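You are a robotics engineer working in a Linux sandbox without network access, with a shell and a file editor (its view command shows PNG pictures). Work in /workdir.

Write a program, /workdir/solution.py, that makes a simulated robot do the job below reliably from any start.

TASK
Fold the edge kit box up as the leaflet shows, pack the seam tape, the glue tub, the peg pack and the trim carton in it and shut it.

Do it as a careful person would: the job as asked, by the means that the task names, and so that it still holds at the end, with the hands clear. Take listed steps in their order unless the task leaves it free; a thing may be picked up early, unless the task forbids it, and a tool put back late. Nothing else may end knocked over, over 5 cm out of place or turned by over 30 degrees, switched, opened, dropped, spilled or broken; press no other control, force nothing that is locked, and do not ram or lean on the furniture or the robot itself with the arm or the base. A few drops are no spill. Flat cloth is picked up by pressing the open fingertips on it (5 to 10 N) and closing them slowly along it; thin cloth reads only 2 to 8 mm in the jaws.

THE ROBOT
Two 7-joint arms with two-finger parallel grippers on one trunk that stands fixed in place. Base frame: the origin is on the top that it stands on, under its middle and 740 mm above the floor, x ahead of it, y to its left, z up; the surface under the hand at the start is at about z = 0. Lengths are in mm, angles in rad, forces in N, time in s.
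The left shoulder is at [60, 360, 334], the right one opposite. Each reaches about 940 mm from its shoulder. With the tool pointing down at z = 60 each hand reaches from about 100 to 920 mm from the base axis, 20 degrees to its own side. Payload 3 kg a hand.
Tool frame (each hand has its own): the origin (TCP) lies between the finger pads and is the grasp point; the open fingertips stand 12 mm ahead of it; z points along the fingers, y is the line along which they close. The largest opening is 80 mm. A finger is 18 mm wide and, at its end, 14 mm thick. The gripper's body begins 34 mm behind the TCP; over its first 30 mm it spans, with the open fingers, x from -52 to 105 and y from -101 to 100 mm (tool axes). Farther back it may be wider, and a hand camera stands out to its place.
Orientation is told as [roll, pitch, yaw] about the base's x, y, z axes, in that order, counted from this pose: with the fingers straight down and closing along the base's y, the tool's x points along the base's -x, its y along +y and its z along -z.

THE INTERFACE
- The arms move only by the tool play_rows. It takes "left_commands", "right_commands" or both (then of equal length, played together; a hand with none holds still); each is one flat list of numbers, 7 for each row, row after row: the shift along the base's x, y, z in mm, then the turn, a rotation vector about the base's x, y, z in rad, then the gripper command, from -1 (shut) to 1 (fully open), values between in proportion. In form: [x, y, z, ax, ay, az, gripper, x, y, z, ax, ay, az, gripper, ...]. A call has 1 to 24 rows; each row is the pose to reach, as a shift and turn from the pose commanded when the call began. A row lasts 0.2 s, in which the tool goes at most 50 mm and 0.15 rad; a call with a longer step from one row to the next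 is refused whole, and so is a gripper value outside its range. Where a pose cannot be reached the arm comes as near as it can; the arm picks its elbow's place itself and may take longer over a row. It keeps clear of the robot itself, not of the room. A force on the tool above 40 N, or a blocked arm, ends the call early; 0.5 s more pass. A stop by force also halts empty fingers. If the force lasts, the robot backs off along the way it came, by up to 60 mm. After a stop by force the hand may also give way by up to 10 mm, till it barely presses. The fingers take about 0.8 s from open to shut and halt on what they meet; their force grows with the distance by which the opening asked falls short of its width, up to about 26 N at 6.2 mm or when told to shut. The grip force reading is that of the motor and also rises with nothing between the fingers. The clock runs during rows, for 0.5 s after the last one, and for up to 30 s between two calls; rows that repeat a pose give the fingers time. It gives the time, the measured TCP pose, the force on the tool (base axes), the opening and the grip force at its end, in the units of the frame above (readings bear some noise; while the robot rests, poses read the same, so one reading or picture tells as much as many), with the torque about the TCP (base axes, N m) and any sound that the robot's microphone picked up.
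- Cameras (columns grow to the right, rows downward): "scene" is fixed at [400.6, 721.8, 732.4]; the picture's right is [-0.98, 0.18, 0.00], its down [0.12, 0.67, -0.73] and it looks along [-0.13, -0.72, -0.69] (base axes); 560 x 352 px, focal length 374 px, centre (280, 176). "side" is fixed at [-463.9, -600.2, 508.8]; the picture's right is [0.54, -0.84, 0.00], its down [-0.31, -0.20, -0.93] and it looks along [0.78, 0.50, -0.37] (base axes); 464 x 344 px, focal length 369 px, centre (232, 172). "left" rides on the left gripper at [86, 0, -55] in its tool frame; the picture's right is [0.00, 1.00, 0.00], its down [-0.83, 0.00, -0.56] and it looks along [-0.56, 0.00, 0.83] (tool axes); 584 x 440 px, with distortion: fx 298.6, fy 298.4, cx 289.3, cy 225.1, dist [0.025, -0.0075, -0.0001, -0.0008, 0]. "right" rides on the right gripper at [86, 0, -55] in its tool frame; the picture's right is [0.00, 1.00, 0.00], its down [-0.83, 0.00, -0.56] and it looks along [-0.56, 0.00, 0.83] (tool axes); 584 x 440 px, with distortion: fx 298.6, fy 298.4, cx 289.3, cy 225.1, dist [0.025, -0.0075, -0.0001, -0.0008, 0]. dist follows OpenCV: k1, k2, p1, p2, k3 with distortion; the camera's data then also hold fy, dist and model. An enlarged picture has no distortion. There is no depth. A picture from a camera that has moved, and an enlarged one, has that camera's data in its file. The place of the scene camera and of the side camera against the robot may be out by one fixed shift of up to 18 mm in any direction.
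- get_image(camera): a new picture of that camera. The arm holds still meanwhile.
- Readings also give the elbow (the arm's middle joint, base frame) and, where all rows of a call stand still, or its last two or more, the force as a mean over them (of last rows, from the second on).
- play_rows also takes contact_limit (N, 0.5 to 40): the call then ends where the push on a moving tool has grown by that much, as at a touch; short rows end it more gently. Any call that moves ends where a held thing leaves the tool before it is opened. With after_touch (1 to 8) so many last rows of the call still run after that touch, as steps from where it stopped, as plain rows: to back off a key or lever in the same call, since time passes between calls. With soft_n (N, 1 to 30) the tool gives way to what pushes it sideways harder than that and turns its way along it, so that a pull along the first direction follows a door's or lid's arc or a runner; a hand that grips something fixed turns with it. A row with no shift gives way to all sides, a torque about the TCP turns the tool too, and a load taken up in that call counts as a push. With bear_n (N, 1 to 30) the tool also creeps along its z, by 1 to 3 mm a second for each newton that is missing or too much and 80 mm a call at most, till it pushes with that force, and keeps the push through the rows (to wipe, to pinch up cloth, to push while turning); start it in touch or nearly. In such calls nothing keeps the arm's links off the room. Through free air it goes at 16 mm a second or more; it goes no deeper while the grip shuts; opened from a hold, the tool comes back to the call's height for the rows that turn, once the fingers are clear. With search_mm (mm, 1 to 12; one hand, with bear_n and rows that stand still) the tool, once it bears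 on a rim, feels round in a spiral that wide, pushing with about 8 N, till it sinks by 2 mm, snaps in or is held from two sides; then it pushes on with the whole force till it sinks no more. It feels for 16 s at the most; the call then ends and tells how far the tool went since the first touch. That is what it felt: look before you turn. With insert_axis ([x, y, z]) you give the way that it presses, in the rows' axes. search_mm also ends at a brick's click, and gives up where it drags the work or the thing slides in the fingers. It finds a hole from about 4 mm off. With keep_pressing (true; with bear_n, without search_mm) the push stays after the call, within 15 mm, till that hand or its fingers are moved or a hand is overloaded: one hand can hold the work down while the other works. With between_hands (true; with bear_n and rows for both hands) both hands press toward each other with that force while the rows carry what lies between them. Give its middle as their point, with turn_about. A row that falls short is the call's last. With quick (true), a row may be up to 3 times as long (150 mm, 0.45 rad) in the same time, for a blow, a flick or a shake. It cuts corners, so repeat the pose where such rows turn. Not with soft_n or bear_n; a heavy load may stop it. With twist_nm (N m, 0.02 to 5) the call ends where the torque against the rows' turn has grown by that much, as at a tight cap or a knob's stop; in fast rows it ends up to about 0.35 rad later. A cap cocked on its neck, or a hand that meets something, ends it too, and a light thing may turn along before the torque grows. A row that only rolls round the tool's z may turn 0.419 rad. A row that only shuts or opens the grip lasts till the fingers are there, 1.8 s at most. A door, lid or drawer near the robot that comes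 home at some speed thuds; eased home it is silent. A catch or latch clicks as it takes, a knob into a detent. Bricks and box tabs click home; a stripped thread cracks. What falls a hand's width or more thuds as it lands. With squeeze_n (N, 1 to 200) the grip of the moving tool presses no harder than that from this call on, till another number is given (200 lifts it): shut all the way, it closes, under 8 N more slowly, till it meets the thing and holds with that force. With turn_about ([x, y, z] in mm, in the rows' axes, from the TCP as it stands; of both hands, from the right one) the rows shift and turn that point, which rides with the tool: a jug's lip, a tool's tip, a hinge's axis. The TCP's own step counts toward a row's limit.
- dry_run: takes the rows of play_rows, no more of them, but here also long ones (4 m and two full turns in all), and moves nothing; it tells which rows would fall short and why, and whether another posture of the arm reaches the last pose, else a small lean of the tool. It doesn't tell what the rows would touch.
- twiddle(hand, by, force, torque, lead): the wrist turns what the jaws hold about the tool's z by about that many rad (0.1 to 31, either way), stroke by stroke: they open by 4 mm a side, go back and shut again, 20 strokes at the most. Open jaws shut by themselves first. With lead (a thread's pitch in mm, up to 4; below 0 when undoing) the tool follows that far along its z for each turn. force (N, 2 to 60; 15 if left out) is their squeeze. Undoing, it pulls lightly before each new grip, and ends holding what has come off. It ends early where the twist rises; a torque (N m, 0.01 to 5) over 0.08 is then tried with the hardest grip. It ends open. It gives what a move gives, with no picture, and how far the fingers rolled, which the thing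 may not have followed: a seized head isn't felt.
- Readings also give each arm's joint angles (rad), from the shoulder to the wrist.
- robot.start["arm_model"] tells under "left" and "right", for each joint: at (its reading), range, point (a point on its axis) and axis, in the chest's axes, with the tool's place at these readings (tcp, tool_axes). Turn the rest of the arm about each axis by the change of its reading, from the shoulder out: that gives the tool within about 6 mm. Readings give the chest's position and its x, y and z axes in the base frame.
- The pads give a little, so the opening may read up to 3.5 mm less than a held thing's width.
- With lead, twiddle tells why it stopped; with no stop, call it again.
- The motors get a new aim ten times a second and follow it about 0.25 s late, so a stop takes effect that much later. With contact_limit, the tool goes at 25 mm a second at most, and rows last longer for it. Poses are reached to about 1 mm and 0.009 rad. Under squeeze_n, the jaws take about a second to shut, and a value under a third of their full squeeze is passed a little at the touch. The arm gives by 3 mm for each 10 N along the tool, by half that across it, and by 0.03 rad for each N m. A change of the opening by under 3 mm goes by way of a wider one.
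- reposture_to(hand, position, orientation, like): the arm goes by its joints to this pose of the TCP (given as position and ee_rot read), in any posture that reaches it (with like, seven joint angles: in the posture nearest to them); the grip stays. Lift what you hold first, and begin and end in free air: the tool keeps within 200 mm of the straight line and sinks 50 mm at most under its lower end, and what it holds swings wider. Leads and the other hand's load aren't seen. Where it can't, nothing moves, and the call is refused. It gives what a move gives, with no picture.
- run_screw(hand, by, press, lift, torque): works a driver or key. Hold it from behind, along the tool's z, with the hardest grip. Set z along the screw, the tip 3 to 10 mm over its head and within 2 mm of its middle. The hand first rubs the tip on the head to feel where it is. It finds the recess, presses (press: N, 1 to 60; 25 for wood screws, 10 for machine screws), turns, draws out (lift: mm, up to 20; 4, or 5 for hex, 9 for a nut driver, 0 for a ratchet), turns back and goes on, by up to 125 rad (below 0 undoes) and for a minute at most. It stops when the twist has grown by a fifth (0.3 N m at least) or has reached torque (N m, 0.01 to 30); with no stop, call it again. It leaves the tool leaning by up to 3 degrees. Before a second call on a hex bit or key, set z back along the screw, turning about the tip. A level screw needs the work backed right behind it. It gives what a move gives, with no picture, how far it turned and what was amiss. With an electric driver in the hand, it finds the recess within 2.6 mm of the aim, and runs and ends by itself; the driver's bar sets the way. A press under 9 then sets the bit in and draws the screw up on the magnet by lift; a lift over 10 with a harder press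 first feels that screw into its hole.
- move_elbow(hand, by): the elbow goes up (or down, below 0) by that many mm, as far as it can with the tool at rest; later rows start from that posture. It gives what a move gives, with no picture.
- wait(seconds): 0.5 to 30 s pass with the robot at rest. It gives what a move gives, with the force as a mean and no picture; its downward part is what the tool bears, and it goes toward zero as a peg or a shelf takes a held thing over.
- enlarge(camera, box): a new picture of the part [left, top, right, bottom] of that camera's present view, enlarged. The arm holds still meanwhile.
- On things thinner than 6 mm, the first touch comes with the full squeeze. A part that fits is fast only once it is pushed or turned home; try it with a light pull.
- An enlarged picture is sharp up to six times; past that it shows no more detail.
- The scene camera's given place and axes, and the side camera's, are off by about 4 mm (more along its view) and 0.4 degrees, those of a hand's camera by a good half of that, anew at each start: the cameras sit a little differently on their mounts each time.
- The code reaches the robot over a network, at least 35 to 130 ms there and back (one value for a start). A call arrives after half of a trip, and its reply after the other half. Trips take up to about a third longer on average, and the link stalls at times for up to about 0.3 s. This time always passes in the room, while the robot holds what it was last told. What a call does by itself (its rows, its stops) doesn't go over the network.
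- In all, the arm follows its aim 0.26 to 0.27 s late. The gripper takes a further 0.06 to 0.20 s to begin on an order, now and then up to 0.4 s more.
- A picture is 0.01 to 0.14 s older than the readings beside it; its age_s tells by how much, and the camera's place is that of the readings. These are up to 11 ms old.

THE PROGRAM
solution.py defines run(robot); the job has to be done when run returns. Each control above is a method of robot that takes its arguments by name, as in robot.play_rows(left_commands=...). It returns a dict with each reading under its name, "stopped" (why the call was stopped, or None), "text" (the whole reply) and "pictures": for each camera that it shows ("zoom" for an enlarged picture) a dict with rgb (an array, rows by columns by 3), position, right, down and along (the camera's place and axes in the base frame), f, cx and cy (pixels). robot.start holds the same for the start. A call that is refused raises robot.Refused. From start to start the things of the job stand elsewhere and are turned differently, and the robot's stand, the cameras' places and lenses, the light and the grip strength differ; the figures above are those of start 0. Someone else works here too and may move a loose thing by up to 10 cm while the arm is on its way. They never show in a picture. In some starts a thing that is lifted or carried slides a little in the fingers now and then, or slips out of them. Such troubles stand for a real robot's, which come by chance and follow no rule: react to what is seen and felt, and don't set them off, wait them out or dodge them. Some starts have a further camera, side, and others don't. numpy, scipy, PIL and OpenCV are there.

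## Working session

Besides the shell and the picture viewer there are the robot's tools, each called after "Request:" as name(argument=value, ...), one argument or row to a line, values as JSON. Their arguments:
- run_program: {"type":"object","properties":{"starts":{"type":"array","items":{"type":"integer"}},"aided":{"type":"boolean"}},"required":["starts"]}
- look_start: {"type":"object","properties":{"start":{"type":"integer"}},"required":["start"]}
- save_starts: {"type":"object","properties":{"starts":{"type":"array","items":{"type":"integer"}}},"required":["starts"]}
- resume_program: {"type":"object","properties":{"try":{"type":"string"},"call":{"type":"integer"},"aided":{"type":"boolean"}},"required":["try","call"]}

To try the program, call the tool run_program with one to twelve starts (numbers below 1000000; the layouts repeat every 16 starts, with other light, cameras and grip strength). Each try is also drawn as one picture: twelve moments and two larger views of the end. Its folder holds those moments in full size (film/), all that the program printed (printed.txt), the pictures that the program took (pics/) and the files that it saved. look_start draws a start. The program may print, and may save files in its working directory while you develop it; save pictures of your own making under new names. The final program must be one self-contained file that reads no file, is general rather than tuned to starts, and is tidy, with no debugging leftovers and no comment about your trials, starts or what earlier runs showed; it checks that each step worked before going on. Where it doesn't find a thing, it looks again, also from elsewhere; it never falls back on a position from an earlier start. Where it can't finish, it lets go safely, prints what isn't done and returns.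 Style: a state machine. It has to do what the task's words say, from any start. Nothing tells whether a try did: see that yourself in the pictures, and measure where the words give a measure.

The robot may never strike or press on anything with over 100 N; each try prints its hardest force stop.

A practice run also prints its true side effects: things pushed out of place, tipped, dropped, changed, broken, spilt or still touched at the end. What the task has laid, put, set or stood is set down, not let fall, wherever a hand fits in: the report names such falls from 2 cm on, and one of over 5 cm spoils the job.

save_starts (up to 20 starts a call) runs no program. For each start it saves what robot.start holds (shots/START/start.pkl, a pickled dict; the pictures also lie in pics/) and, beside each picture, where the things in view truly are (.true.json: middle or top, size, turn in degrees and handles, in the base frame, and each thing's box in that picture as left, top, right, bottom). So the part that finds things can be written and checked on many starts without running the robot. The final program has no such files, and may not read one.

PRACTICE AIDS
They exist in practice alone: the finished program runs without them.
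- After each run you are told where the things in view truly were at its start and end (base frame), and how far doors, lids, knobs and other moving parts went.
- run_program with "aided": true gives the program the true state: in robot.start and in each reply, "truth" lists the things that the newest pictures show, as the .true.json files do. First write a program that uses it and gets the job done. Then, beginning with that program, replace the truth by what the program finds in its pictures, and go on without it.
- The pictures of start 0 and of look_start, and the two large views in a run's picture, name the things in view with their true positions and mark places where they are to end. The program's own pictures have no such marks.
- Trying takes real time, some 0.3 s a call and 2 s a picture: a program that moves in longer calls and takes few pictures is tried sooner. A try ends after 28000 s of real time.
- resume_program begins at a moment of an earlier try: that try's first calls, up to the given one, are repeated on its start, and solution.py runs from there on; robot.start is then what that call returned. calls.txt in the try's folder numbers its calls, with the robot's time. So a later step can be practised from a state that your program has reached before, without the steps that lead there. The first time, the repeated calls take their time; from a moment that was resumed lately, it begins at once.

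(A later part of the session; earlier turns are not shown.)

```bash
cd /workdir && cat base.py
```

```text
import numpy as np, math, json, time
from scipy.spatial.transform import Rotation as Rot
np.set_printoptions(precision=1,suppress=True,linewidth=200)
R0=np.diag([-1.,1.,-1.])
HANDS=('left','right')
LOG=open('log.txt','w')
def log(*a): print(*a,file=LOG,flush=True)
def rot_of(rpy): return Rot.from_euler('xyz',rpy).as_matrix()@R0
def rv(v): return Rot.from_rotvec(v).as_matrix()
def Rz(a): return rv([0,0,a])
def Ry(a): return rv([0,a,0])
def Rx(a): return rv([a,0,0])
D=math.radians
def cosd(a): return math.cos(D(a))
def sind(a): return math.sin(D(a))
STRICT=[True]
class B:
    def __init__(s,robot):
        s.r=robot; s.last=dict(robot.start); s.p={}; s.R={}; s.g={}; s.n=0
        for h in HANDS:
            s.sync(h); s.g[h]=min(1,max(-1,robot.start[h+'_grip_width']/40-1))
            if s.g[h]<-0.9: s.g[h]=-1
    def sync(s,h):
        s.p[h]=np.array(s.last[h+'_position'],float); s.R[h]=rot_of(s.last[h+'_ee_rot'])
    def pos(s,h): return np.array(s.last[h+'_position'],float)
    def rot(s,h): return rot_of(s.last[h+'_ee_rot'])
    def force(s,h): return np.array(s.last.get(h+'_mean force',s.last[h+'_force']),float)
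    def dense(s,h,wps,step,ang):
        K=[(s.p[h],s.R[h],s.g[h])]
        for w in wps: K.append((np.array(w[0],float),w[1],w[2] if len(w)>2 else K[-1][2]))
        A=[Rot.from_matrix(b[1]@a[1].T).as_rotvec() for a,b in zip(K,K[1:])]
        L=[max(np.linalg.norm(b[0]-a[0])/step,np.linalg.norm(w)/ang,1.0 if np.linalg.norm(b[0]-a[0])+np.linalg.norm(w)<1e-6 else 0) for a,b,w in zip(K,K[1:],A)]
        C=np.r_[0,np.cumsum(L)]; T=C[-1]; ts=[]; t=0; v=0; v0=min(1,5/step)
        while t<T-1e-6:
            v=min(1,v+max(v0,0.34),max(v0,0.4*(T-t))); t=min(T,t+v); ts.append(t)
        out=[]
        for t in ts:
            i=min(len(L)-1,max(0,int(np.searchsorted(C,t-1e-9)-1))); u=(t-C[i])/max(L[i],1e-9)
            out.append((K[i][0]+(K[i+1][0]-K[i][0])*u,rv(A[i]*u)@K[i][1],K[i+1][2]))
        return out
    def rows(s,h,ws):
        return [float(x) for p,R,g in ws for x in list(p-s.p[h])+list(Rot.from_matrix(R@s.R[h].T).as_rotvec())+[g]]
    def play(s,step=35,ang=0.12,left=None,right=None,**kw):
        P={h:s.dense(h,w,step,ang) for h,w in(('left',left),('right',right)) if w is not None}
        n=max(len(v) for v in P.values())
        for h in P: P[h]+=[P[h][-1]]*(n-len(P[h]))
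        for i in range(0,n,24):
            s.last=s.r.play_rows(**{h+'_commands':s.rows(h,P[h][i:i+24]) for h in P},**kw); s.n+=1
            for h in P: s.p[h],s.R[h],s.g[h]=P[h][i:i+24][-1]
            short='out of reach' in s.last['text']
            if s.last['stopped'] or 'bear_n' in kw or short:
                for h in P: s.sync(h)
            t=s.last['text']; extra=[l for l in t.split('\n') if not l.startswith(('left_','right_','clock','chest','left joints','right joints','stops so'))]
            extra=[l[:200] for l in extra if l and 'as much as was asked' not in l]
            if extra: log('   NOTE',extra)
            if short and STRICT[0]: raise RuntimeError('reach')
            if s.last['stopped'] or short: break
        for h in P:
            if np.linalg.norm(s.force(h))<2.5 and np.linalg.norm(s.pos(h)-s.p[h])>2.5: log('   resync',h,s.pos(h)-s.p[h]); s.sync(h)
        return s.last
    def posture(s,h,p,R):
        sg=1 if h=='right' else -1; a=sg*math.atan2(p[1]+360*sg,p[0]-60)
        q7=a-sg*math.atan2(-R[1,0],-R[0,0]); q7=(q7+3.9)%(2*math.pi)-3.9
        t=s.last['clock']
        s.last=s.r.reposture_to(hand=h,position=[float(v) for v in p],orientation=[float(v) for v in Rot.from_matrix(R@R0).as_euler('xyz')],like=[a,-0.3,0,2.6,0,0.8,float(np.clip(q7,-3.5,2))]); s.n+=1
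        s.sync(h); log('   posture',h,s.last[h+'_joint angles'],round(s.last['clock']-t,1),s.pos(h)-p)
    def move(s,h,p,R=None,g=None,**kw):
        return s.play(**{h:[(p,s.R[h] if R is None else R,s.g[h] if g is None else g)]},**kw)
    def still(s,h,n=3,g=None,**kw):
        return s.play(step=1,**{h:[(s.p[h],s.R[h],s.g[h] if g is None else g)]*n},**kw)
    def fix(s,h,p,R):
        for _ in range(2):
            e=p-s.pos(h); E=R@s.rot(h).T
            if np.linalg.norm(e)<0.25: break
            s.move(h,s.p[h]+e,E@s.R[h],step=2)
        s.p[h]=np.array(p); s.R[h]=R
def angles(r):
    t=r.get('truth') or []
    o={x['name'][13:].replace('right','R').replace('left','L').replace(' ',''):x['now'] for x in t if 'now' in x}
    b=[x for x in t if x['name']=='edge kit box']
    return ' '.join(f'{k}={v:.1f}' for k,v in sorted(o.items()) if abs(v)>0.5)+(f" | box {b[0]['centre'][0]:.0f},{b[0]['centre'][1]:.0f} {b[0]['yaw']:.0f}"+(f" t{b[0]['tilt']}" if b[0]['tilt'] else '') if b else '')
class Box:
    def __init__(s,r):
        b=[x for x in r['truth'] if x['name']=='edge kit box'][0]
        s.o=np.array([b['centre'][0],b['centre'][1],0.]); s.yaw=D(b['yaw']); s.Q=Rz(s.yaw)
    def P(s,x,y,z): return s.o+s.Q@np.array([x,y,z],float)
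    def loc(s,p): return s.Q.T@(p-s.o)
    def R(s,yaw=0,lean=0,toward=0):
        t=D(toward); return s.Q@rv(np.array([-math.sin(t),math.cos(t),0])*D(lean))@Rz(D(yaw))@R0
    def tip(s,x,y,z,R): return (s.P(x,y,z)-12*R[:,2],R)
def look(b,cam,box=None):
    r=b.r.get_image(camera=cam) if box is None else b.r.enlarge(camera=cam,box=box)
    b.n+=1; b.last['truth']=r['truth']; return r
def zoom_at(b,cam,P,half):
    pic=b.r.start['pictures'][cam]
    d=np.array(P)-pic['position']; z=d@pic['along']
    u=pic['cx']+pic['f']*(d@pic['right'])/z; v=pic['cy']+pic['f']*(d@pic['down'])/z
    h=half*pic['f']/z
    return look(b,cam,[int(u-h*1.5),int(v-h),int(u+h*1.5),int(v+h)])
def report(b,X,tag):
    f=lambda v:'('+','.join(f'{x:.1f}' for x in v)+')'
    log(b.n,tag,*[h[0].upper()+f(X.loc(b.pos(h)+12*b.rot(h)[:,2]))+' F'+f(X.Q.T@b.force(h)) for h in('right','left')],'|',angles(b.last))
def ang(b,name):
    for x in b.last.get('truth') or []:
        if x['name']=='edge kit box '+name: return x['now']
    return float('nan')
# ---------- geometry
def mir(P): return [(-x,y) for x,y in P][::-1]
_E=[(89.5,78.5),(134,78.5),(134,114),(124,134),(89.5,134)]
_W=[(81.5,135),(95,140),(106,150),(115,163),(121.5,180),(121.5,260),(81.5,277)]
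def rect(x0,x1,y0,y1): return [(x0,y0),(x1,y0),(x1,y1),(x0,y1)]
PAN={'base':(None,None,None,rect(-86.5,86.5,-81.5,81.5)),
 'right side':('base',(86.5,0),(1,0),rect(86.5,135.5,-78.5,78.5)),'left side':('base',(-86.5,0),(-1,0),rect(-135.5,-86.5,-78.5,78.5)),
 'right back ear':('right side',(0,78.5),(0,1),_E),'left back ear':('left side',(0,78.5),(0,1),mir(_E)),
 'right front ear':('right side',(0,-78.5),(0,-1),[(x,-y) for x,y in _E]),'left front ear':('left side',(0,-78.5),(0,-1),[(-x,-y) for x,y in _E]),
 'front wall':('base',(0,-81.5),(0,-1),rect(-87,87,-130.5,-81.5)),'wall top':('front wall',(0,-130.5),(0,-1),rect(-84,84,-137.4,-130.5)),
 'inner wall':('wall top',(0,-137.4),(0,-1),[(-81,-184),(81,-184),(83,-137.4),(-83,-137.4)]),
 'back wall':('base',(0,81.5),(0,1),rect(-86.5,86.5,81.5,130.5)),'lid':('back wall',(0,130.5),(0,1),rect(-81.5,81.5,130.5,283.4)),
 'right lid wing':('lid',(81.5,0),(1,0),_W),'left lid wing':('lid',(-81.5,0),(-1,0),mir(_W)),
 'lid flap':('lid',(0,283.4),(0,1),[(-77,283.4),(77,283.4),(65,323.4),(-65,323.4)])}
def frames(A):
    T={'base':(np.eye(3),np.zeros(3))}
    for n,(par,h,u,_) in PAN.items():
        if par:
            h=np.array([*h,1.5]); Q=rv(np.array([u[1],-u[0],0])*D(A.get(n,0))); R,t=T[par]; T[n]=(R@Q,t+R@(h-Q@h))
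    return T
def outline(n,step=5):
    P=np.array(PAN[n][3],float); o=[]
    for a,b in zip(P,np.roll(P,-1,0)):
        k=max(1,int(np.linalg.norm(b-a)/step)); o+=[a+(b-a)*i/k for i in range(k)]
    return np.c_[np.array(o),np.full(len(o),1.5)]
OUT={n:outline(n) for n in PAN}
HB={'body':((0,0,-67),(20,102,33)),'mid':((0,0,-72),(31,55,28)),'small':((-40,0,-61),(12,18,19)),'cam':((90,0,-62),(15,18,18)),'brk':((50,0,-76),(30,8,12))}
def hand_sdf(P,p,R):
    L=(P-p)@R; o={}
    for n,(c,h) in HB.items():
        q=np.abs(L-c)-h; o[n]=(np.linalg.norm(np.maximum(q,0),axis=1)+np.minimum(q.max(1),0)).min()
    o['wrist']=(np.linalg.norm(L-np.c_[np.zeros((len(L),2)),np.clip(L[:,2],-225,-135)],axis=1)-46).min()
    n=min(o,key=o.get); return o[n],n
def _hp():
    o=[]
    for c,h in HB.values():
        g=[np.linspace(-v,v,max(2,int(v/6)+1)) for v in h]; G=np.array(np.meshgrid(*g)).reshape(3,-1).T
        o.append(G[(np.abs(np.abs(G)-h)<1e-6).sum(1)>=2]+c)
    o.append([(46*math.cos(a),46*math.sin(a),z) for a in np.arange(0,6.28,0.4) for z in range(-260,-100,25)])
    return np.vstack(o)
HP=_hp()
KNOWN={}
def remember(r):
    for x in r.get('truth') or []:
        if 'now' in x: KNOWN[x['name'][13:]]=x['now']
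def clearance(b,X):
    remember(b.last); T=frames(KNOWN); s=''
    H={h:(b.pos(h),b.rot(h)) for h in HANDS}
    for h,o in(HANDS,HANDS[::-1]):
        d,n=hand_sdf(HP@H[o][1].T+H[o][0],*H[h])
        if d<12: s+=f' !{h}.{n}-hand {d:.0f}'
        for pn in PAN:
            d,n=hand_sdf((OUT[pn]@T[pn][0].T+T[pn][1])@X.Q.T+X.o,*H[h])
            if d<4: s+=f' !{h[0]}.{n}-{pn} {d-1.5:.0f}'
    return s
def short(A):
    ab=lambda n:''.join(w[0] for w in n.split()).upper() if n not in('lid',) else 'LID'
    return ' '.join(f'{ab(k)}={v:.0f}' for k,v in A.items() if abs(v)>1.5)
T00=time.time()
def rep(b,X,tag,hs=HANDS):
    if type(b.r).__name__=='Fake':
        if not tag.startswith(('edge','handover','lift')): log(f't{b.last["clock"]:.0f}',tag[:22].ljust(22),b.r.take(),clearance(b,X),'L',b.last['left_joint angles'],'R',b.last['right_joint angles'])
        return
    f=lambda v:'('+','.join(f'{x:.1f}' for x in v)+')'
    c=clearance(b,X); bx=[x for x in b.last.get('truth') or [] if x['name']=='edge kit box']
    log(f'{b.n} t{b.last["clock"]:.0f}/{time.time()-T00:.0f}',tag,*[h[0].upper()+f(X.loc(b.pos(h)+12*b.rot(h)[:,2]))+' F'+f(X.Q.T@b.force(h)) for h in hs],'|',short({k:KNOWN[k] for k in PAN if k in KNOWN}),
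        f"| {bx[0]['centre'][0]:.0f},{bx[0]['centre'][1]:.0f},{bx[0]['yaw']:.0f}"+(f" t{bx[0]['tilt']}" if bx[0]['tilt'] else '') if bx else '',c,f"q5 {b.last['left_joint angles'][4]:.1f},{b.last['right_joint angles'][4]:.1f} el {np.linalg.norm(np.subtract(b.last['left_elbow'],b.last['right_elbow'])):.0f}")
def true_box(r):
    remember(r); X=Box(r); T=frames(KNOWN); a=[];w=[]
    C={'right side':(111,0),'left side':(-111,0),'front wall':(0,-106),'back wall':(0,106),'lid':(0,207),'wall top':(0,-134),'lid flap':(0,303.4)}
    for x in r['truth']:
        n=x['name'][13:]
        if x['name']=='edge kit box': a.append((0,0)); w.append(x['centre'][:2])
        elif n in C: a.append((T[n][0]@[*C[n],1.5]+T[n][1])[:2]); w.append(x['centre'][:2])
    if len(a)>2:
        a=np.array(a,float); w=np.array(w,float); a0=a-a.mean(0); w0=w-w.mean(0)
        X.yaw=math.atan2((a0[:,0]*w0[:,1]-a0[:,1]*w0[:,0]).sum(),(a0*w0).sum()); X.Q=Rz(X.yaw); X.o=np.r_[w.mean(0),0]-X.Q@np.r_[a.mean(0),0]
    return X
def wait(b,t): b.last=b.r.wait(seconds=t); b.n+=1
DOWN=[0,0,-1]
```

```bash
cd /workdir && cat steps.py && cat e.py
```

```text
class Fail(Exception): pass
def hold(b,X,h,x,y,R,z=3,F=25,high=110):
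    b.play(**{h:[X.tip(x,y,high,R)+(-1,),X.tip(x,y,z+10,R)]})
    b.move(h,*X.tip(x,y,z-8,R),contact_limit=3,step=2)
    b.still(h,4,bear_n=F,keep_pressing=True,insert_axis=DOWN); rep(b,X,'hold',[h])
def up(b,h,z):
    b.sync(h); b.move(h,[*b.p[h][:2],z],step=20)
class Crease:
    """frame on a hinge: u outward, v along, z up"""
    def __init__(s,X,x,y,deg,cam_in,w,m=1):
        s.o=X.P(x,y,0); s.Q=X.Q@Rz(D(deg)); s.base=R0 if cam_in else Rz(math.pi)@R0; s.m=m; s.g=w/40-1
        s.half=w/2+12.3; s.ax=[float(v) for v in -s.Q[:,0]]
    def corner(s,k): return s.base.T@np.array([-8.5,k*s.m*s.half,-12])
    def pose(s,k,p,yaw=0,roll=0,lean=0):
        R=s.Q@Rz(D(yaw*s.m))@Rx(D(roll*s.m))@Ry(D(lean))@s.base
        return (s.o+s.Q@np.array(p,float)-R@s.corner(k),R,s.g)
    def where(s,b,h,k): return s.Q.T@(b.pos(h)+b.rot(h)@s.corner(k)-s.o)
def lift(b,X,h,C,L,plan,F0=8,high=110):
    v=C.m*C.half; ya=math.degrees(2.7/C.half); ro=math.degrees(2.3/C.half); kw=dict(insert_axis=C.ax)
    b.play(**{h:[C.pose(1,[L+6,v,high],ya),C.pose(1,[L+6,v,7],ya)]})
    P=C.pose(1,[L+4,v,1.0],ya,-0.5); b.move(h,*P,step=1.5); b.fix(h,*P[:2])
    b.move(h,b.p[h]-10*C.Q[:,0],step=0.8,contact_limit=2.5)
    b.still(h,5,bear_n=F0,**kw); a=C.where(b,h,1); rep(b,X,f'edge {a}',[h])
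    a=a+[0,0,4.5]
    b.play(**{h:[C.pose(1,a,ya,ro-0.5),C.pose(1,a,0,ro-0.5)]},step=1,ang=0.016*52/C.half,bear_n=F0,**kw)
    a=C.where(b,h,-1); th=math.degrees(4.5/L)
    b.move(h,*C.pose(-1,a,-ya,ro-0.5),step=1,ang=0.018*52/C.half,bear_n=F0,**kw); a0=C.where(b,h,-1); rep(b,X,f'handover {a0}',[h])
    for t,F,st in plan:
        n=4; pts=[b.p[h]+C.Q@[L*(cosd(u)-cosd(th)),0,L*(sind(u)-sind(th))] for u in np.linspace(th,t,n+1)[1:]]; th=t
        b.play(**{h:[(p,b.R[h]) for p in pts]},step=st,bear_n=F,**kw); a=C.where(b,h,-1); rep(b,X,f'lift {t} {a}',[h])
        if b.force(h)@C.Q[:,0]<1.2: raise Fail('lift')
    return a0[0]-L
def fold_pose(C,L,t,du,d=10,lean_max=20):
    lam=float(np.clip((t-60)/78*lean_max,0,lean_max))
    if t<=90+lam: p=np.array([L*cosd(t)+1.5*sind(t)-d*sind(lam),0,1.5+L*sind(t)-1.5*cosd(t)-d*cosd(lam)])
    else: p=np.array([(L-d)*cosd(t)+1.5*sind(t),0,1.5+(L-d)*sind(t)-1.5*cosd(t)])
    return C.pose(0,p+[du,0,0],lean=lam)
def side(b,X,s):
    RH=X.R(0,10,120) if s>0 else X.R(-180,15,50)
    C=Crease(X,86.5*s,-20,0 if s>0 else 180,True,80,m=s)
    b.play(left=[X.tip(-45*s,45,70,RH)+(-1,)],right=[C.pose(0,[60,0,70])])
    hold(b,X,'left',-45*s,45,RH,high=30)
    du=lift(b,X,'right',C,49,((14,11,1.3),(35,12,2)),high=30)
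    b.play(right=[fold_pose(C,49,t,du,d=min(10,5+(t-45)/8),lean_max=22) for t in range(45,141,5)],step=5); wait(b,6); rep(b,X,'over')
    b.play(right=[fold_pose(C,49,t,du,lean_max=22) for t in range(135,59,-15)],step=8); rep(b,X,'let go',['right'])
    b.sync('left'); b.play(**{h:[([*b.p[h][:2],120],b.R[h])] for h in HANDS},step=20)
def put(X,p,R,c): return (X.P(*p)-R@np.array(c,float),R)
def ear_pose(X,sx,sy,f,off=0,w=45,z=30):
    e=np.array([-sx*sind(f),sy*cosd(f)]); n=np.array([sx*cosd(f),sy*sind(f)])
    r=np.interp(f,[0,60,90,90.01,130],[40,44,48,35.7,40])
    c=np.array([86.5*sx,78.5*sy])+r*e+(1.5+off)*n
    R=X.R(-90*sy,np.interp(f,[0,100],[0,20]),90*sy)
    if sx<0: R=Ry(D(np.interp(f,[0,70],[8,0])))@R
    return put(X,(*c,z),R,(-8.5,sx*sy*(w/2+(12.3 if f>90 else 0)),12))+(w/40-1,)
def ear(b,X,sx,sy,top,G=None):
    h,o=('right','left') if sy<0 else ('left','right'); y=-25*sy
    RH=lambda X:X.R(90*sy,15,-90*sy); P=ear_pose(G or X,sx,sy,0,20)
    b.play(**{h:[(P[0]+[0,0,55],)+P[1:]],o:[X.tip(90*sx,y,80,RH(X))+(0,)]})
    b.play(**{o:[X.tip(90*sx,y,24,RH(X))]},step=20)
    b.play(**{o:[X.tip(86.5*sx,y,24,RH(X))+(-1,)]*5},squeeze_n=200); rep(b,X,f'pinch {b.last[o+"_grip_width"]}')
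    if G:
        X=G; b.play(**{o:[X.tip(86.5*sx,y,24.5,RH(X))]},step=10,ang=0.04); rep(b,X,'carried')
    b.play(**{h:[P]},step=20)
    b.play(**{h:[ear_pose(X,sx,sy,f) for f in np.linspace(0,top,29)]},step=6); rep(b,X,f'ear')
    wait(b,4)
    b.play(**{h:[ear_pose(X,sx,sy,f) for f in np.linspace(top,60,8)]},step=10); rep(b,X,'back')
    b.still(o,3,g=0)
    b.play(**{k:[(b.p[k]+[0,0,55],b.R[k])] for k in HANDS},step=20); rep(b,X,'let go')
def roll_pt(f,r):
    return np.array([-81.5+7*sind(f/2)+r*sind(f)-1.5*cosd(f),50.5+7*cosd(f/2)+r*cosd(f)+1.5*sind(f)])
def front(b,X):
    h='right'; RH=X.R(-180,15,90); C=Crease(X,0,-81.5,-90,False,80,m=-1); L=105.5
    b.play(left=[X.tip(-35,52,95,RH)+(-1,)],right=[C.pose(0,[L+8,0,70])])
    hold(b,X,'left',-35,52,RH,high=30,z=6)
    du=lift(b,X,h,C,L,((8,7,1.5),(19,6,2.2),(30,4.5,2.5)),high=30)
    P=[]
    for t in range(35,91,5):
        k=float(np.clip((t-45)/45,0,1)); R=X.R(90*(1+k),10*k,-45); d=np.interp(t,[30,55],[5,13])
        reach=8.5*cosd(90*k)+6.15*sind(90*k)
        P.append(put(X,(46,-81.5-du-(L-1)*cosd(t)-1.5*sind(t)-reach,1.5+(L-1)*sind(t)-d),R,(0,-46.15,12)))
    for q in(P[:3],P[3:8],P[8:]):
        b.play(right=q,step=8); rep(b,X,'rise')
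    lead=lambda f,r:put(X,(46,*(roll_pt(f,r)-[du,0])),R,(0,-52.3,12))
    for fs in((10,20,30),(40,50,60),(70,80,88)):
        b.play(right=[lead(f,33) for f in fs],step=4); rep(b,X,f'roll {fs[-1]}')
def tuck(b,X):
    h='right'
    pad=lambda y,z,w,l:put(X,(46,y,z),X.R(180,l,-60),(0,-w/2,12))+(w/40-1,)
    b.play(right=[pad(-53+2*u,54-6*u,80-30*u,10) for u in np.linspace(0,1,7)[1:]],step=1.5); rep(b,X,'narrow')
    b.play(right=[pad(-50,38,46,6)],step=2.5); rep(b,X,'down')
    b.play(right=[pad(-54,24,36,0)],step=2.5); rep(b,X,'down')
    b.sync('left'); b.play(left=[(b.p['left']+[0,0,25],b.R['left'])],step=20); rep(b,X,'holder off')
    b.play(right=[pad(-86+w,24,w,0) for w in(32,28,24,20,16)],step=1); rep(b,X,f'close {b.last["right_grip_width"]} {b.last["right_finger_force"]}')
    b.still(h,6,g=-1,squeeze_n=200); rep(b,X,f'shut {b.last["right_grip_width"]} {b.last["right_finger_force"]}')
    b.still(h,4,g=-0.3); rep(b,X,'open')
def fake(b): return type(b.r).__name__=='Fake'
def assume(b,**A):
    if fake(b): KNOWN.update({k.replace('_',' '):v for k,v in A.items()})
def now(b,X,cam=None):
    if fake(b): return X
    if cam: look(b,cam)
    return true_box(b.last)
def home(b,X,yl,yr):
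    W={}
    for h,y,yaw in(('left',170,yl),('right',-170,yr)):
        a=math.degrees(math.atan2(-b.R[h][1,0],-b.R[h][0,0])); a=(a+(250 if h=='left' else 110))%360-(250 if h=='left' else 110); e=yaw+math.degrees(X.yaw)
        p=np.array([310,y,260.]); W[h]=[(b.p[h]+(p-b.p[h])*u,Rz(D(a+(e-a)*u))@R0) for u in(1/3,2/3,1)]
    b.play(**W,ang=0.14)
    for h in HANDS:
        q=b.last[h+'_joint angles']
        if abs(q[2])>0.15 or abs(q[4])>0.2: b.posture(h,b.p[h],b.R[h])
    rep(b,X,'home')
def pinch_side(b,X,h,sx,y,R):
    b.play(**{h:[X.tip(87*sx,y,80,R(X))+(-0.2,),X.tip(87*sx,y,24,R(X))]},step=20)
    b.play(**{h:[X.tip(86.5*sx,y,24,R(X))+(-1,)]*4},squeeze_n=200); rep(b,X,f'pinch {b.last[h+"_grip_width"]}')
def back_ear(b,X,sx,top=156):
    h='left'; P=ear_pose(X,sx,1,0,15)
    b.play(left=[(P[0]+[0,0,55],)+P[1:],P],step=25)
    b.play(left=[ear_pose(X,sx,1,f) for f in np.linspace(0,top,31)],step=6); rep(b,X,f'ear')
    wait(b,4)
    b.play(left=[ear_pose(X,sx,1,f) for f in np.linspace(top,70,8)],step=10); rep(b,X,'back')
    b.play(left=[(b.p[h]+[0,0,55],b.R[h])],step=20)
def crease(b,X,h,C,L,plan,top,o,hx,hy,RH,lean=18,rest=50):
    b.play(**{o:[X.tip(hx,hy,90,RH)+(-1,)],h:[C.pose(0,[L+10,0,70])]})
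    hold(b,X,o,hx,hy,RH,high=30)
    du=lift(b,X,h,C,L,plan,high=30)
    b.play(**{h:[fold_pose(C,L,t,du,d=min(10,5+(t-45)/8),lean_max=lean) for t in np.linspace(45,top,20)]},step=5); wait(b,5); rep(b,X,'over')
    b.play(**{h:[fold_pose(C,L,t,du,lean_max=lean) for t in np.linspace(top,rest,6)]},step=8); rep(b,X,'let go',[h])
    b.sync(o); b.play(**{k:[([*b.p[k][:2],120],b.R[k])] for k in HANDS},step=20)
WING=((14,13,1.2),(35,13,1.8))
def flap(b,X):
    crease(b,X,'left',Crease(X,0,283.4,90,False,80,m=1),40,WING,100,'right',3,177,X.R(93,12,-112),rest=42,lean=7)
def wing(b,X,s):
    if s<0: crease(b,X,'left',Crease(X,-81.5,220,180,False,44,m=-1),40,WING,156,'right',45,164,X.R(160,7,180),rest=70,lean=14)
    else: crease(b,X,'left',Crease(X,81.5,220,0,True,44,m=1),40,WING,156,'right',-45,185,X.R(10,20,-170),rest=70,lean=23)
def behind(X,y,z,lean,w=40,x=0):
    """left hand, fingers side by side: their front edge at (y, z)"""
    return put(X,(x,y,z),X.R(-90,lean,90),(-8.5,0,12))+(w/40-1,)
def before(X,y,z,lean,w=40,x=0):
    return put(X,(x,y,z),X.R(90,lean,-90),(-8.5,0,12))+(w/40-1,)
def raise_wall(b,X):
    P=lambda t:behind(X,81.5+np.interp(t,[0,8,25,40],[222,214,207,203])*cosd(t),2+np.interp(t,[0,25,40],[216,208,203])*sind(t)-np.interp(t,[50,70],[0,9]),np.interp(t,[30,70],[0,10]))
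    b.play(left=[behind(X,312,70,0),behind(X,312,6,0)],step=25)
    b.play(left=[behind(X,308,2.5,0),behind(X,300,2.5,0)],step=3); rep(b,X,'flap touched',['left'])
    for ts in((3,6,10,15),(20,25,30,40),(50,60,70,80),(90,98,106)):
        b.play(left=[P(t) for t in ts],step=6 if ts[0]<10 else 12); rep(b,X,f'raise {ts[-1]}')
    wait(b,4)
    b.play(left=[P(t) for t in(95,85,75,65,55)],step=15); rep(b,X,'let go',['left'])
    b.play(left=[(b.p['left']+X.Q@[0,10,50],b.R['left'])])
def chain(al,be,s,ps=0,r=0):
    """point on the outside of the lid (s from its hinge) or of the flap (r from its hinge)"""
    u=lambda a:np.array([cosd(a),sind(a)]); a=al+be; last=a+ps if r else a
    return np.array([81.5,1.5])+49*u(al)+s*u(a)+r*u(a+ps)+1.5*u(last-90)
def swing(b,X):
    def P(t):
        if t<=105: return behind(X,81.5+203*cosd(t),1.5+203*sind(t)-12,np.interp(t,[60,100],[4,15]))
        return behind(X,*chain(90,(t-105)*1.3+20,141),np.interp(t,[105,140],[15,22]))
    b.play(left=[(P(48)[0]+[0,0,60],)+P(48)[1:],P(48)],step=25)
    b.play(left=[P(t) for t in range(55,106,10)]+[P(112),P(118)],step=12); rep(b,X,'swing')
    b.still('right',3,g=-0.3); b.play(right=[(b.p['right']-50*b.R['right'][:,2],b.R['right']),before(X,-125,110,20)],step=20); rep(b,X,'holder off')
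    for t in(128,135,142): b.play(left=[P(t)],step=8); rep(b,X,f'swing {t}',['left'])
def tuck_flap(b,X):
    F=lambda be,ps,r=22:before(X,*chain(90,be,152.9,ps,r),20)
    p=F(69,66); b.play(right=[(p[0]+X.Q@[0,-10,14],)+p[1:]],step=20); b.play(right=[p],step=4); rep(b,X,'caught')
    b.play(left=[(b.p['left']+X.Q@[0,10,20],b.R['left']),behind(X,92,90,15),behind(X,90,42,15)],step=20); b.play(left=[behind(X,83.5,42,15)],step=4); rep(b,X,'backed')
    for be,ps in((70,80),(70,92),(70,105),(74,104),(77,101)):
        b.play(right=[F(be,ps)],step=3); rep(b,X,f'flap {be} {ps}')
    b.play(right=[(b.p['right']+X.Q@[0,-8,4],b.R['right']),before(X,-80,105,20),before(X,-50,100,20)],step=20); rep(b,X,'above')
    b.move('right',*before(X,-58,56,20),step=5); rep(b,X,'pressed')
    b.still('right',8,bear_n=10,insert_axis=DOWN); rep(b,X,'pressed')
    b.sync('right'); b.play(**{h:[(b.p[h]+[0,0,80],b.R[h])] for h in HANDS},step=20); rep(b,X,'off')
def edge_pose(X,x,y,z,R):
    return (X.P(x,y,z)-R@np.array([-8.5,0,12]),R)
def mkbox(x,y,d):
    X=Box.__new__(Box); X.o=np.array([x,y,0.]); X.yaw=D(d); X.Q=Rz(X.yaw); return X
def drag(b,X,G,lean=35,ys=-75.2):
    h='right'; R=X.R(90,lean,90)
    b.play(right=[edge_pose(X,0,ys,50,R)+(1,),edge_pose(X,0,ys,8,R)],step=25); b.fix(h,*edge_pose(X,0,ys,8,R))
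    b.move(h,*edge_pose(X,0,ys,-3,R),contact_limit=3,step=1)
    b.still(h,3,bear_n=4,insert_axis=DOWN)
    b.still(h,4,g=-1,squeeze_n=15)
    e=X.loc(b.pos(h)+b.rot(h)@[-8.5,0,12]); log('slot grip',e,b.force(h),b.last['right_grip_width'])
    b.move(h,b.p[h]+[0,0,3],step=2)
    b.move(h,*edge_pose(G,e[0],e[1],e[2]+3,G.R(90,lean,90)),step=10,ang=0.04); rep(b,G,'moved',[h]); log(b.last['right_grip_width'])
    b.move(h,b.p[h]-[0,0,2],step=2); b.still(h,3,g=1); up(b,h,120)
def safe(f):
    def run(robot):
        b=B(robot)
        try: f(b)
        except (Fail,RuntimeError) as e: log('FAILED',e)
    return run
Q0={'left':[0.43,-0.11,0.33,2.89,0.1,0.36,-1.01],'right':[0.88,0.04,0.09,2.79,0.19,0.1,-0.73]}
@safe
def run(b):
    X=now(b,mkbox(285,-195,-6)); assume(b,left_side=90,right_side=90,front_wall=90,wall_top=90,inner_wall=90,left_front_ear=90,right_front_ear=90,left_back_ear=90,right_back_ear=90,lid_flap=60)
    home(b,X,0,10); X=now(b,X,'left'); wing(b,X,1); assume(b,right_lid_wing=90)
    home(b,X,0,160); X=now(b,X,'left'); wing(b,X,-1); assume(b,left_lid_wing=90)
    home(b,X,-90,90); look(b,'right'); X=now(b,X,'left')
    RH=lambda X:X.R(90,18,-90)
    pinch_side(b,X,'right',1,-45,RH); raise_wall(b,X); assume(b,back_wall=53)
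    X=mkbox(335,-70,0); b.play(left=[(X.P(0,230,270),X.R(-90))]); b.play(right=[X.tip(86.5,-45,24.5,RH(X))],step=12,ang=0.04); X=now(b,X,'left'); rep(b,X,'carried')
    if fake(b): KNOWN.clear(); swing(b,X); tuck_flap(b,X)
```

```bash
cd /workdir && cat opt.py && cat fake.py && cat armsim.py && cat kin.py && cat fk.sh mk.sh L.sh && cat lib_img.py && tail -5 runs/049_start1/calls.txt && cat e1.py
```

```text
"""Random search over hand poses of a stage, on the kinematic model."""
import sys,os; sys.path.insert(0,'/workdir'); os.chdir('/workdir/tmp'); os.environ['OMP_NUM_THREADS']='1'
exec(open('/workdir/base.py').read()); exec(open('/workdir/steps.py').read())
import armsim
from kin import ARM
from scipy.spatial.distance import cdist
def rvec(M):
    v=np.array([M[2,1]-M[1,2],M[0,2]-M[2,0],M[1,0]-M[0,1]])/2; s=np.linalg.norm(v); c=(np.trace(M)-1)/2
    return v*(math.atan2(s,c)/s) if s>1e-9 else v
def track(h,q,p,R):
    A_=ARM[h]; lo=A_.rng[:,0]; hi=A_.rng[:,1]
    for k in range(12):
        x,Q,P,A=A_.fk(q); e=np.r_[(p-x)/1000,0.3*rvec(R@Q.T)]
        if np.linalg.norm(e)<1.5e-3: break
        d=x-P; J=np.vstack([(A[:,[1,2,0]]*d[:,[2,0,1]]-A[:,[2,0,1]]*d[:,[1,2,0]]).T/1000,0.3*A.T]); w=np.ones(7)
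        for _ in range(3):
            dq=w*(J.T@np.linalg.solve((J*w)@J.T+1e-4*np.eye(6),e)); bad=((q+dq<lo)|(q+dq>hi))&(w>0)
            if not bad.any(): break
            w[bad]=0
        q=np.clip(q+dq*min(1,0.15/np.abs(dq).max()),lo,hi)
    return q,np.linalg.norm(e)*1000
def natural(h,p,R):
    sg=1 if h=='right' else -1; a=sg*math.atan2(p[1]+360*sg,p[0]-60)
    q7=a-sg*math.atan2(-R[1,0],-R[0,0]); q7=(q7+3.9)%(2*math.pi)-3.9
    return track(h,np.array([a,-0.4,0,2.7,0,0.85,q7]),p,R)[0]
T5=np.linspace(0,1,5)[:,None]
def spheres(h,q):
    C=armsim.capsules(h,q); return np.vstack([a+(b-a)*T5 for a,b,r in C.values()]),np.repeat([r for a,b,r in C.values()],5)
NAMES=np.repeat(['up','elbow','fore','bulge','l6','l67','l7','hand','cam'],5)
HOME={'left':np.array([310,170,260.]),'right':np.array([310,-170,260.])}
HPS=HP[::3]
def room(P):
    x,y,z=P.T; foot=np.where(y<-110,470,np.minimum(452,448-0.176*(y-100)))
    d=[(foot+z*0.577-x)*0.866,np.maximum(y+315,z-42),np.maximum.reduce([295-y,z-47,235-x]),np.hypot(x-60,np.abs(y)-360)-82,np.hypot(x,y+15)-47]
    return min(v.min() for v in d)
def score(X,W,verbose=False,home=None):
    """W: [(left pose|None, right pose|None, angles|None)]"""
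    first={h:next(w[i] for w in W if w[i] is not None) for i,h in enumerate(HANDS)}; cur={};q={};S={}
    for h in HANDS:
        R=first[h][1]; yaw=math.atan2(-R[1,0],-R[0,0]); cur[h]=((home or HOME)[h],Rz(yaw)@R0); q[h]=natural(h,*cur[h]); S[h]=spheres(h,q[h])
    o=dict(gap=999,lim=9,err=0,hh=99,pan=99,room=99,mast=99,table=99); who={}
    def low(k,v,n=''):
        if v<o[k]: o[k]=v; who[k]=n
    for k,w in enumerate(W):
        mv={h:w[i] for i,h in enumerate(HANDS) if w[i] is not None}; A={h:rvec(mv[h][1]@cur[h][1].T) for h in mv}
        n=int(max(max(np.linalg.norm(mv[h][0]-cur[h][0])/35,np.linalg.norm(A[h])/0.15) for h in mv))+1
        for j in range(1,n+1):
            for h in mv:
                q[h],e=track(h,q[h],cur[h][0]+(mv[h][0]-cur[h][0])*j/n,rv(A[h]*j/n)@cur[h][1]); o['err']=max(o['err'],e)
                low('lim',np.minimum(q[h]-ARM[h].rng[:,0],ARM[h].rng[:,1]-q[h]).min(),(k,h))
            if j%2==0 or j==n:
                for h in mv:
                    S[h]=spheres(h,q[h]); low('mast',(np.hypot(S[h][0][:,0],S[h][0][:,1]+15)-S[h][1]-25).min(),(k,h))
                d=cdist(S['left'][0],S['right'][0])-S['left'][1][:,None]-S['right'][1]; d[35:,35:]=999; i=np.unravel_index(d.argmin(),d.shape); low('gap',d[i],(k,NAMES[i[0]],NAMES[i[1]]))
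        for h in mv: cur[h]=mv[h][:2]
        if w[2] is not None:
            T=frames(w[2]); P=np.vstack([OUT[pn]@T[pn][0].T+T[pn][1] for pn in PAN])@X.Q.T+X.o; low('room',room(P),(k,'box'))
            for h,g in(HANDS,HANDS[::-1]):
                H=HPS@cur[h][1].T+cur[h][0]; d,nm=hand_sdf(H,*cur[g]); low('hh',d,(k,g,nm)); low('room',room(H),(k,h)); low('table',H[:,2].min(),(k,h))
                d,nm=hand_sdf(P,*cur[h]); low('pan',d-1.5,(k,h,nm))
        if verbose: print('  ',k,np.round(q['left'],1),np.round(q['right'],1))
    c=min(o["gap"],45)-600*max(0,0.08-o["lim"])-10*max(0,o['err']-1.6)-4*max(0,15-o['hh'])-6*max(0,5-o['pan'])-4*max(0,8-o['room'])-max(0,10-o['mast'])-4*max(0,14-o['table'])+0.02*o['gap']
    return c,{k:(round(float(v),2 if k=='lim' else 0),who.get(k,'')) for k,v in o.items()}
def search(f,space,n=300,seed=0,init=None,show=True):
    rng=np.random.default_rng(seed); pick=lambda v:v[rng.integers(len(v))] if isinstance(v,list) else float(rng.uniform(*v)); pool=[]
    for i in range(n):
        if i==0 and init: p=dict(init)
        elif i<n//3 and not(init and i%2): p={k:pick(v) for k,v in space.items()}
        else:
            p=dict(pool[min(len(pool)-1,int(rng.exponential(1+6*(1-i/n))))][1]); s=0.25*(1.15-i/n)
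            for k,v in space.items():
                if isinstance(v,list):
                    if rng.random()<0.12: p[k]=pick(v)
                elif rng.random()<0.6: p[k]=float(np.clip(p[k]+rng.normal()*s*(v[1]-v[0])*0.6,*v))
        c,o=f(**p); pool.append((c,p,o)); pool.sort(key=lambda t:-t[0]); del pool[30:]
    if show: print(round(pool[0][0]),{k:round(v) if isinstance(v,float) else v for k,v in pool[0][1].items()},'\n    ',' '.join(f'{k}={v[0]:g}{v[1] if k in("gap","pan","hh","room") and v[0]<25 else ""}' for k,v in pool[0][2].items()).replace("np.str_",""),flush=True)
    return pool[0]
def order(h,a,b): return (a,b) if h=='left' else (b,a)
def crease_path(X,h,C,L,top,lean,hx,hy,RH,A,name):
    W=[order(h,C.pose(0,[L+10,0,70]),X.tip(hx,hy,90,RH))+(None,),order(h,C.pose(1,[L+4,C.m*C.half,1]),X.tip(hx,hy,3,RH))+(A,)]
    for t in(45,90,top): W.append(order(h,fold_pose(C,L,t,0,lean_max=lean),None)+({**A,name:t},))
    W.append(order(h,fold_pose(C,L,60,0,lean_max=lean),None)+(None,)); return W
TRAY={k:90 for k in('left side','right side','front wall','wall top','inner wall','left front ear','right front ear','left back ear','right back ear')}
"""Kinematic stand-in for the robot: postures, reach and arm-arm gaps."""
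import numpy as np, math, pickle
from scipy.spatial.transform import Rotation as Rot
from kin import ARM
import armsim
R0=np.diag([-1.,1.,-1.]); HANDS=('left','right')
class Fake:
    class Refused(Exception): pass
    def __init__(s,n=1,q=None):
        S=pickle.load(open(f'/workdir/shots/{n}/start.pkl','rb'))
        s.q={h:np.array(q[h] if q else S[h+'_joint angles'],float) for h in HANDS}
        s.p={};s.R={};s.w={h:80. for h in HANDS}; s.t=0; s.worst=(999,); s.err=0; s.f={h:np.zeros(3) for h in HANDS}; s.truth=[]; s.body=(999,)
        for h in HANDS: s.p[h],s.R[h]=ARM[h].fk(s.q[h])[:2]
        s.start=dict(S); s.start.update(s.read()); s.fake=True
    def read(s,text=''):
        o={'clock':s.t,'stopped':None,'text':text,'pictures':{},'truth':s.truth}
        for h in HANDS:
            x,Q,P,A=ARM[h].fk(s.q[h])
            o.update({h+'_position':list(x),h+'_ee_rot':list(Rot.from_matrix(Q@R0).as_euler('xyz')),h+'_force':list(s.f[h]),h+'_grip_width':s.w[h],h+'_finger_force':0,h+'_joint angles':[round(float(v),2) for v in s.q[h]],h+'_elbow':list(P[3]),h+'_ft_torque':[0,0,0]})
        return o
    def note(s):
        s.worst=min(s.worst,armsim.gap(s.q['left'],s.q['right']))
        for h in HANDS:
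            for n,(a,b,r) in armsim.capsules(h,s.q[h]).items():
                d=armsim.segd(a,b,np.array([0,-15.,0]),np.array([0,-15.,700]))-r-25
                s.body=min(s.body,(d,h,n))
    def take(s):
        t=f'gap {s.worst[0]:.0f} '+'/'.join(s.worst[1:])+(f' ERR {s.err:.0f}' if s.err>1 else '')+(f' mast {s.body[0]:.0f} {s.body[1]}.{s.body[2]}' if s.body[0]<30 else '')
        s.worst=(999,); s.err=0; s.body=(999,); return t
    def play_rows(s,left_commands=None,right_commands=None,**kw):
        C={h:np.array(c).reshape(-1,7) for h,c in zip(HANDS,(left_commands,right_commands)) if c is not None}
        n=len(next(iter(C.values()))); assert n<=24
        for h,c in C.items():
            d=np.diff(np.vstack([np.zeros(3),c[:,:3]]),axis=0); assert np.linalg.norm(d,axis=1).max()<=50.01
        if 'contact_limit' in kw: n=max(1,n//2)
        for i in range(n):
            for h,c in C.items():
                p=s.p[h]+c[i,:3]; R=Rot.from_rotvec(c[i,3:6]).as_matrix()@s.R[h]
                s.q[h],e=armsim.track(h,s.q[h],p,R); s.err=max(s.err,e); s.w[h]=40*(c[i,6]+1)
            if i%2 or i==n-1: s.note()
        for h,c in C.items():
            s.p[h]=s.p[h]+c[n-1,:3]; s.R[h]=Rot.from_rotvec(c[n-1,3:6]).as_matrix()@s.R[h]
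            s.f[h]=-np.array(kw['insert_axis'],float)*kw['bear_n'] if 'insert_axis' in kw else np.zeros(3)
        s.t+=0.2*n+0.6; o=s.read()
        if 'contact_limit' in kw: o['stopped']='contact'
        return o
    def wait(s,seconds): s.t+=seconds; return s.read()
    def get_image(s,camera): return s.read()
    def reposture_to(s,hand,position,orientation,like):
        s.p[hand]=np.array(position); s.R[hand]=Rot.from_euler('xyz',orientation).as_matrix()@R0
        s.q[hand],e=armsim.track(hand,np.array(like,float),s.p[hand],s.R[hand]); s.t+=4; s.note(); return s.read()
import numpy as np, math
from scipy.spatial.transform import Rotation as Rot
from kin import ARM
def track(h,q,p,R,W=np.ones(7),lam=1e-4,sub=1):
    A_=ARM[h]; lo=A_.rng[:,0]; hi=A_.rng[:,1]; q=q.copy()
    for k in range(30):
        x,Q,P,A=A_.fk(q); e=np.r_[(p-x)/1000,0.3*Rot.from_matrix(R@Q.T).as_rotvec()]
        if np.linalg.norm(e)<1e-4: break
        J=np.vstack([np.cross(A,x-P).T/1000,0.3*A.T]); w=W.copy()
        for _ in range(3):
            dq=w*(J.T@np.linalg.solve((J*w)@J.T+lam*np.eye(6),e)); bad=((q+dq<lo)|(q+dq>hi))&(w>0)
            if not bad.any(): break
            w[bad]=0
        dq*=min(1,0.1/np.abs(dq).max()); q=np.clip(q+dq,lo,hi)
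    return q,np.linalg.norm(e)*1000
def capsules(h,q):
    x,R,P,A=ARM[h].fk(q); S=P[1]; E=P[3]; u=A[2]*np.sign(A[2]@(E-S))
    Wc=P[5]+A[5]*((P[4]-P[5])@A[5]); f=A[4]*np.sign(A[4]@(Wc-E)); sd=A[5]*SIDE[h]; z=R[:,2]
    F=x-207*z
    return {'up':(S,S+230*u,62),'elbow':(E-55*A[3],E+55*A[3],60),'fore':(Wc-320*f,Wc-210*f,60),'bulge':(Wc-200*f+70*sd,Wc+85*sd,42),
     'l6':(Wc-20*sd,Wc+60*sd,52),'l67':(Wc,F,48),'l7':(F-50*z,x-125*z,45),'hand':(x-67*z-70*R[:,1],x-67*z+70*R[:,1],31),'cam':(x-62*z+90*R[:,0],x-76*z,15)}
SIDE={'left':-1,'right':1}
def segd(a,b,c,d):
    t=np.linspace(0,1,9)[:,None]; p=a+(b-a)*t; v=d-c; s=np.clip((p-c)@v/(v@v),0,1)[:,None]
    return np.linalg.norm(p-c-s*v,axis=1).min()
def gap(ql,qr,skip=('hand','cam')):
    L=capsules('left',ql); R=capsules('right',qr)
    return min((segd(*a[:2],*b[:2])-a[2]-b[2],n,m) for n,a in L.items() for m,b in R.items() if not(n in skip and m in skip))
import numpy as np, pickle, math
from scipy.spatial.transform import Rotation as Rot
def rod(k,a):
    K=np.array([[0,-k[2],k[1]],[k[2],0,-k[0]],[-k[1],k[0],0]])
    return np.eye(3)+math.sin(a)*K+(1-math.cos(a))*K@K
class Arm:
    def __init__(s,start,h):
        m=start['arm_model'][h]; c=np.array([0,0,334.])
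        s.at=np.array(m['at']); s.rng=np.array(m['range']); s.pt=np.array(m['point'])+c
        s.ax=np.array(m['axis']); s.ax/=np.linalg.norm(s.ax,axis=1)[:,None]
        s.tcp=np.array(m['tcp'])+c; s.Rt=np.array(m['tool_axes']).T
    def fk(s,q):
        R=np.eye(3); t=np.zeros(3); P=[];A=[];Ts=[]
        for i in range(7):
            P.append(R@s.pt[i]+t); A.append(R@s.ax[i])
            Q=rod(s.ax[i],q[i]-s.at[i]); t=t+R@(s.pt[i]-Q@s.pt[i]); R=R@Q; Ts.append((R,t))
        return R@s.tcp+t,R@s.Rt,np.array(P),np.array(A)
    def ik(s,p,R,q,margin=0.03,it=60,qref=None):
        q=q.copy(); lo=s.rng[:,0]+margin; hi=s.rng[:,1]-margin; mid=(lo+hi)/2
        for k in range(it):
            x,Q,P,A=s.fk(q)
            e=np.r_[(p-x)/300,Rot.from_matrix(R@Q.T).as_rotvec()]
            n=np.linalg.norm(e)
            if n<1e-3 and k>5: break
            if n>0.4: e*=0.4/n
            J=np.vstack([np.cross(A,x-P).T/300,A.T])
            w=np.ones(7)
            for _ in range(3):
                Jw=J*w; Ji=(Jw.T@np.linalg.inv(Jw@Jw.T+1e-4*np.eye(6)))*w[:,None]
                u=(q-mid)/(hi-mid); g=-0.05*u**5 if qref is None else 0.2*(qref-q)
                dq=Ji@e+(np.eye(7)-Ji@J)@(g*w)
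                bad=((q+dq<lo)|(q+dq>hi))&(w>0)
                if not bad.any(): break
                w[bad]=0
            q=np.clip(q+dq,lo,hi)
        x,Q,P,A=s.fk(q)
        return q,np.linalg.norm(p-x)+300*np.linalg.norm(Rot.from_matrix(R@Q.T).as_rotvec())
S=pickle.load(open('/workdir/shots/0/start.pkl','rb'))
ARM={h:Arm(S,h) for h in('left','right')}
#!/bin/sh
# run an experiment on the kinematic stand-in
cat base.py steps.py $1 > tmp/fake_sol.py
cat >> tmp/fake_sol.py <<'EOT'
import sys; sys.path.insert(0,'/workdir')
import fake as fake_
run(fake_.Fake(int(sys.argv[1]) if len(sys.argv)>1 else 1,globals().get('Q0')))
EOT
cd tmp; shift; python3 fake_sol.py $@; cat log.txt
#!/bin/bash
cat base.py steps.py "$1" > solution.py; python -c "import ast;ast.parse(open('solution.py').read())"
#!/bin/bash
cat $(ls -d /workdir/runs/* | tail -1)/log.txt | sed -e 's/ !l.body-[a-z ]* -\?[0-9]*//g' | cut -c1-230
import json, numpy as np, cv2, glob
from PIL import Image
def load(path):
    c=json.load(open(path[:-4]+'.json'))
    for k in('position','right','down','along'): c[k]=np.array(c[k],float)
    c['rgb']=np.array(Image.open(path).convert('RGB'))
    return c
def project(c,P):
    d=np.asarray(P,float)-c['position']
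    z=d@c['along']; x=d@c['right']/z; y=d@c['down']/z
    if 'dist' in c and c['dist'] is not None:
        k1,k2,p1,p2,k3=c['dist']; r2=x*x+y*y; g=1+k1*r2+k2*r2*r2+k3*r2**3
        x,y=x*g+2*p1*x*y+p2*(r2+2*x*x), y*g+p1*(r2+2*y*y)+2*p2*x*y
    return np.stack([c['cx']+c['f']*x,c['cy']+c.get('fy',c['f'])*y],-1),z
def ortho(c,o,yaw,xr,yr,res,z=3.):
    """top view, box frame: columns = +x, rows = -y"""
    xs=np.arange(xr[0],xr[1],res); ys=np.arange(yr[1],yr[0],-res)
    X,Y=np.meshgrid(xs,ys); cs,sn=np.cos(yaw),np.sin(yaw)
    P=np.stack([o[0]+cs*X-sn*Y,o[1]+sn*X+cs*Y,np.full_like(X,z)],-1)
    uv,zz=project(c,P); uv=uv.astype(np.float32)-0.5
    im=cv2.remap(c['rgb'],uv[...,0],uv[...,1],cv2.INTER_CUBIC,borderValue=0)
    h,w=c['rgb'].shape[:2]
    ok=(uv[...,0]>=1)&(uv[...,0]<w-2)&(uv[...,1]>=1)&(uv[...,1]<h-2)&(zz>0)
    return im,ok
def plane_view(c,o,ex,ey,xr,yr,res,grid=10):
    xs=np.arange(xr[0],xr[1],res); ys=np.arange(yr[1],yr[0],-res)
    X,Y=np.meshgrid(xs,ys)
    P=np.array(o,float)+X[...,None]*np.array(ex,float)+Y[...,None]*np.array(ey,float)
    uv,zz=project(c,P); uv=uv.astype(np.float32)-0.5
    im=cv2.remap(c['rgb'],uv[...,0],uv[...,1],cv2.INTER_CUBIC,borderValue=0).copy()
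    ov=im.copy()
    for x in range(int(np.ceil(xr[0]/grid))*grid,int(xr[1]),grid):
        u=int((x-xr[0])/res); cv2.line(ov,(u,0),(u,im.shape[0]),(255,0,0)); 
    for y in range(int(np.ceil(yr[0]/grid))*grid,int(yr[1]),grid):
        v=int((yr[1]-y)/res); cv2.line(ov,(0,v),(im.shape[1],v),(255,0,0))
    im=cv2.addWeighted(im,0.75,ov,0.25,0)
    for x in range(int(np.ceil(xr[0]/grid))*grid,int(xr[1]),grid): cv2.putText(im,str(x),(int((x-xr[0])/res)-8,10),0,0.33,(255,255,0))
    for y in range(int(np.ceil(yr[0]/grid))*grid,int(yr[1]),grid): cv2.putText(im,str(y),(0,int((yr[1]-y)/res)+3),0,0.33,(255,255,0))
    return im
169 366.6 s play_rows
170 368.8 s play_rows
171 374.4 s wait
172 376.7 s play_rows
173 379.1 s play_rows
@safe
def run(b):
    X=mkbox(246,-175,19); h='right'
    R=X.R(90,30,90)
    b.play(left=[([400,200,300],R0,1)],right=[edge_pose(X,0,-75.5,120,R)+(1,)])
    drag(b,X,mkbox(275,-48,0)); X=mkbox(275,-48,0)
    b.play(left=[(X.P(65,170,200),X.R(-90),-1),(X.P(65,110,150),X.R(-179),-1)],right=[(X.P(30,-100,140),X.R(100),1),(X.P(-100,-40,130),X.R(179),1)],ang=0.14)
    side(b,X,-1)
    b.play(left=[(X.P(30,140,130),X.R(-90),-1),(X.P(-45,90,130),X.R(0),-1)],right=[(X.P(30,-110,130),X.R(90),1),(X.P(140,-80,130),X.R(0),1)],ang=0.14)
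    side(b,X,1)
    b.play(left=[(X.P(30,110,130),X.R(-90),-1)],right=[(X.P(90,-140,130),X.R(90),1)],ang=0.14)
    ear(b,X,1,-1,140,mkbox(275,-52,12))
    X=mkbox(275,-52,12); ear(b,X,-1,-1,140,mkbox(295,-20,27))
    X=mkbox(295,-20,27)
    b.play(left=[(X.P(0,60,100),X.R(-90,10,90),-1)],right=[(X.P(0,-190,130),X.R(90),1)],ang=0.14); rep(b,X,'end')
    front(b,X)
    tuck(b,X)
```

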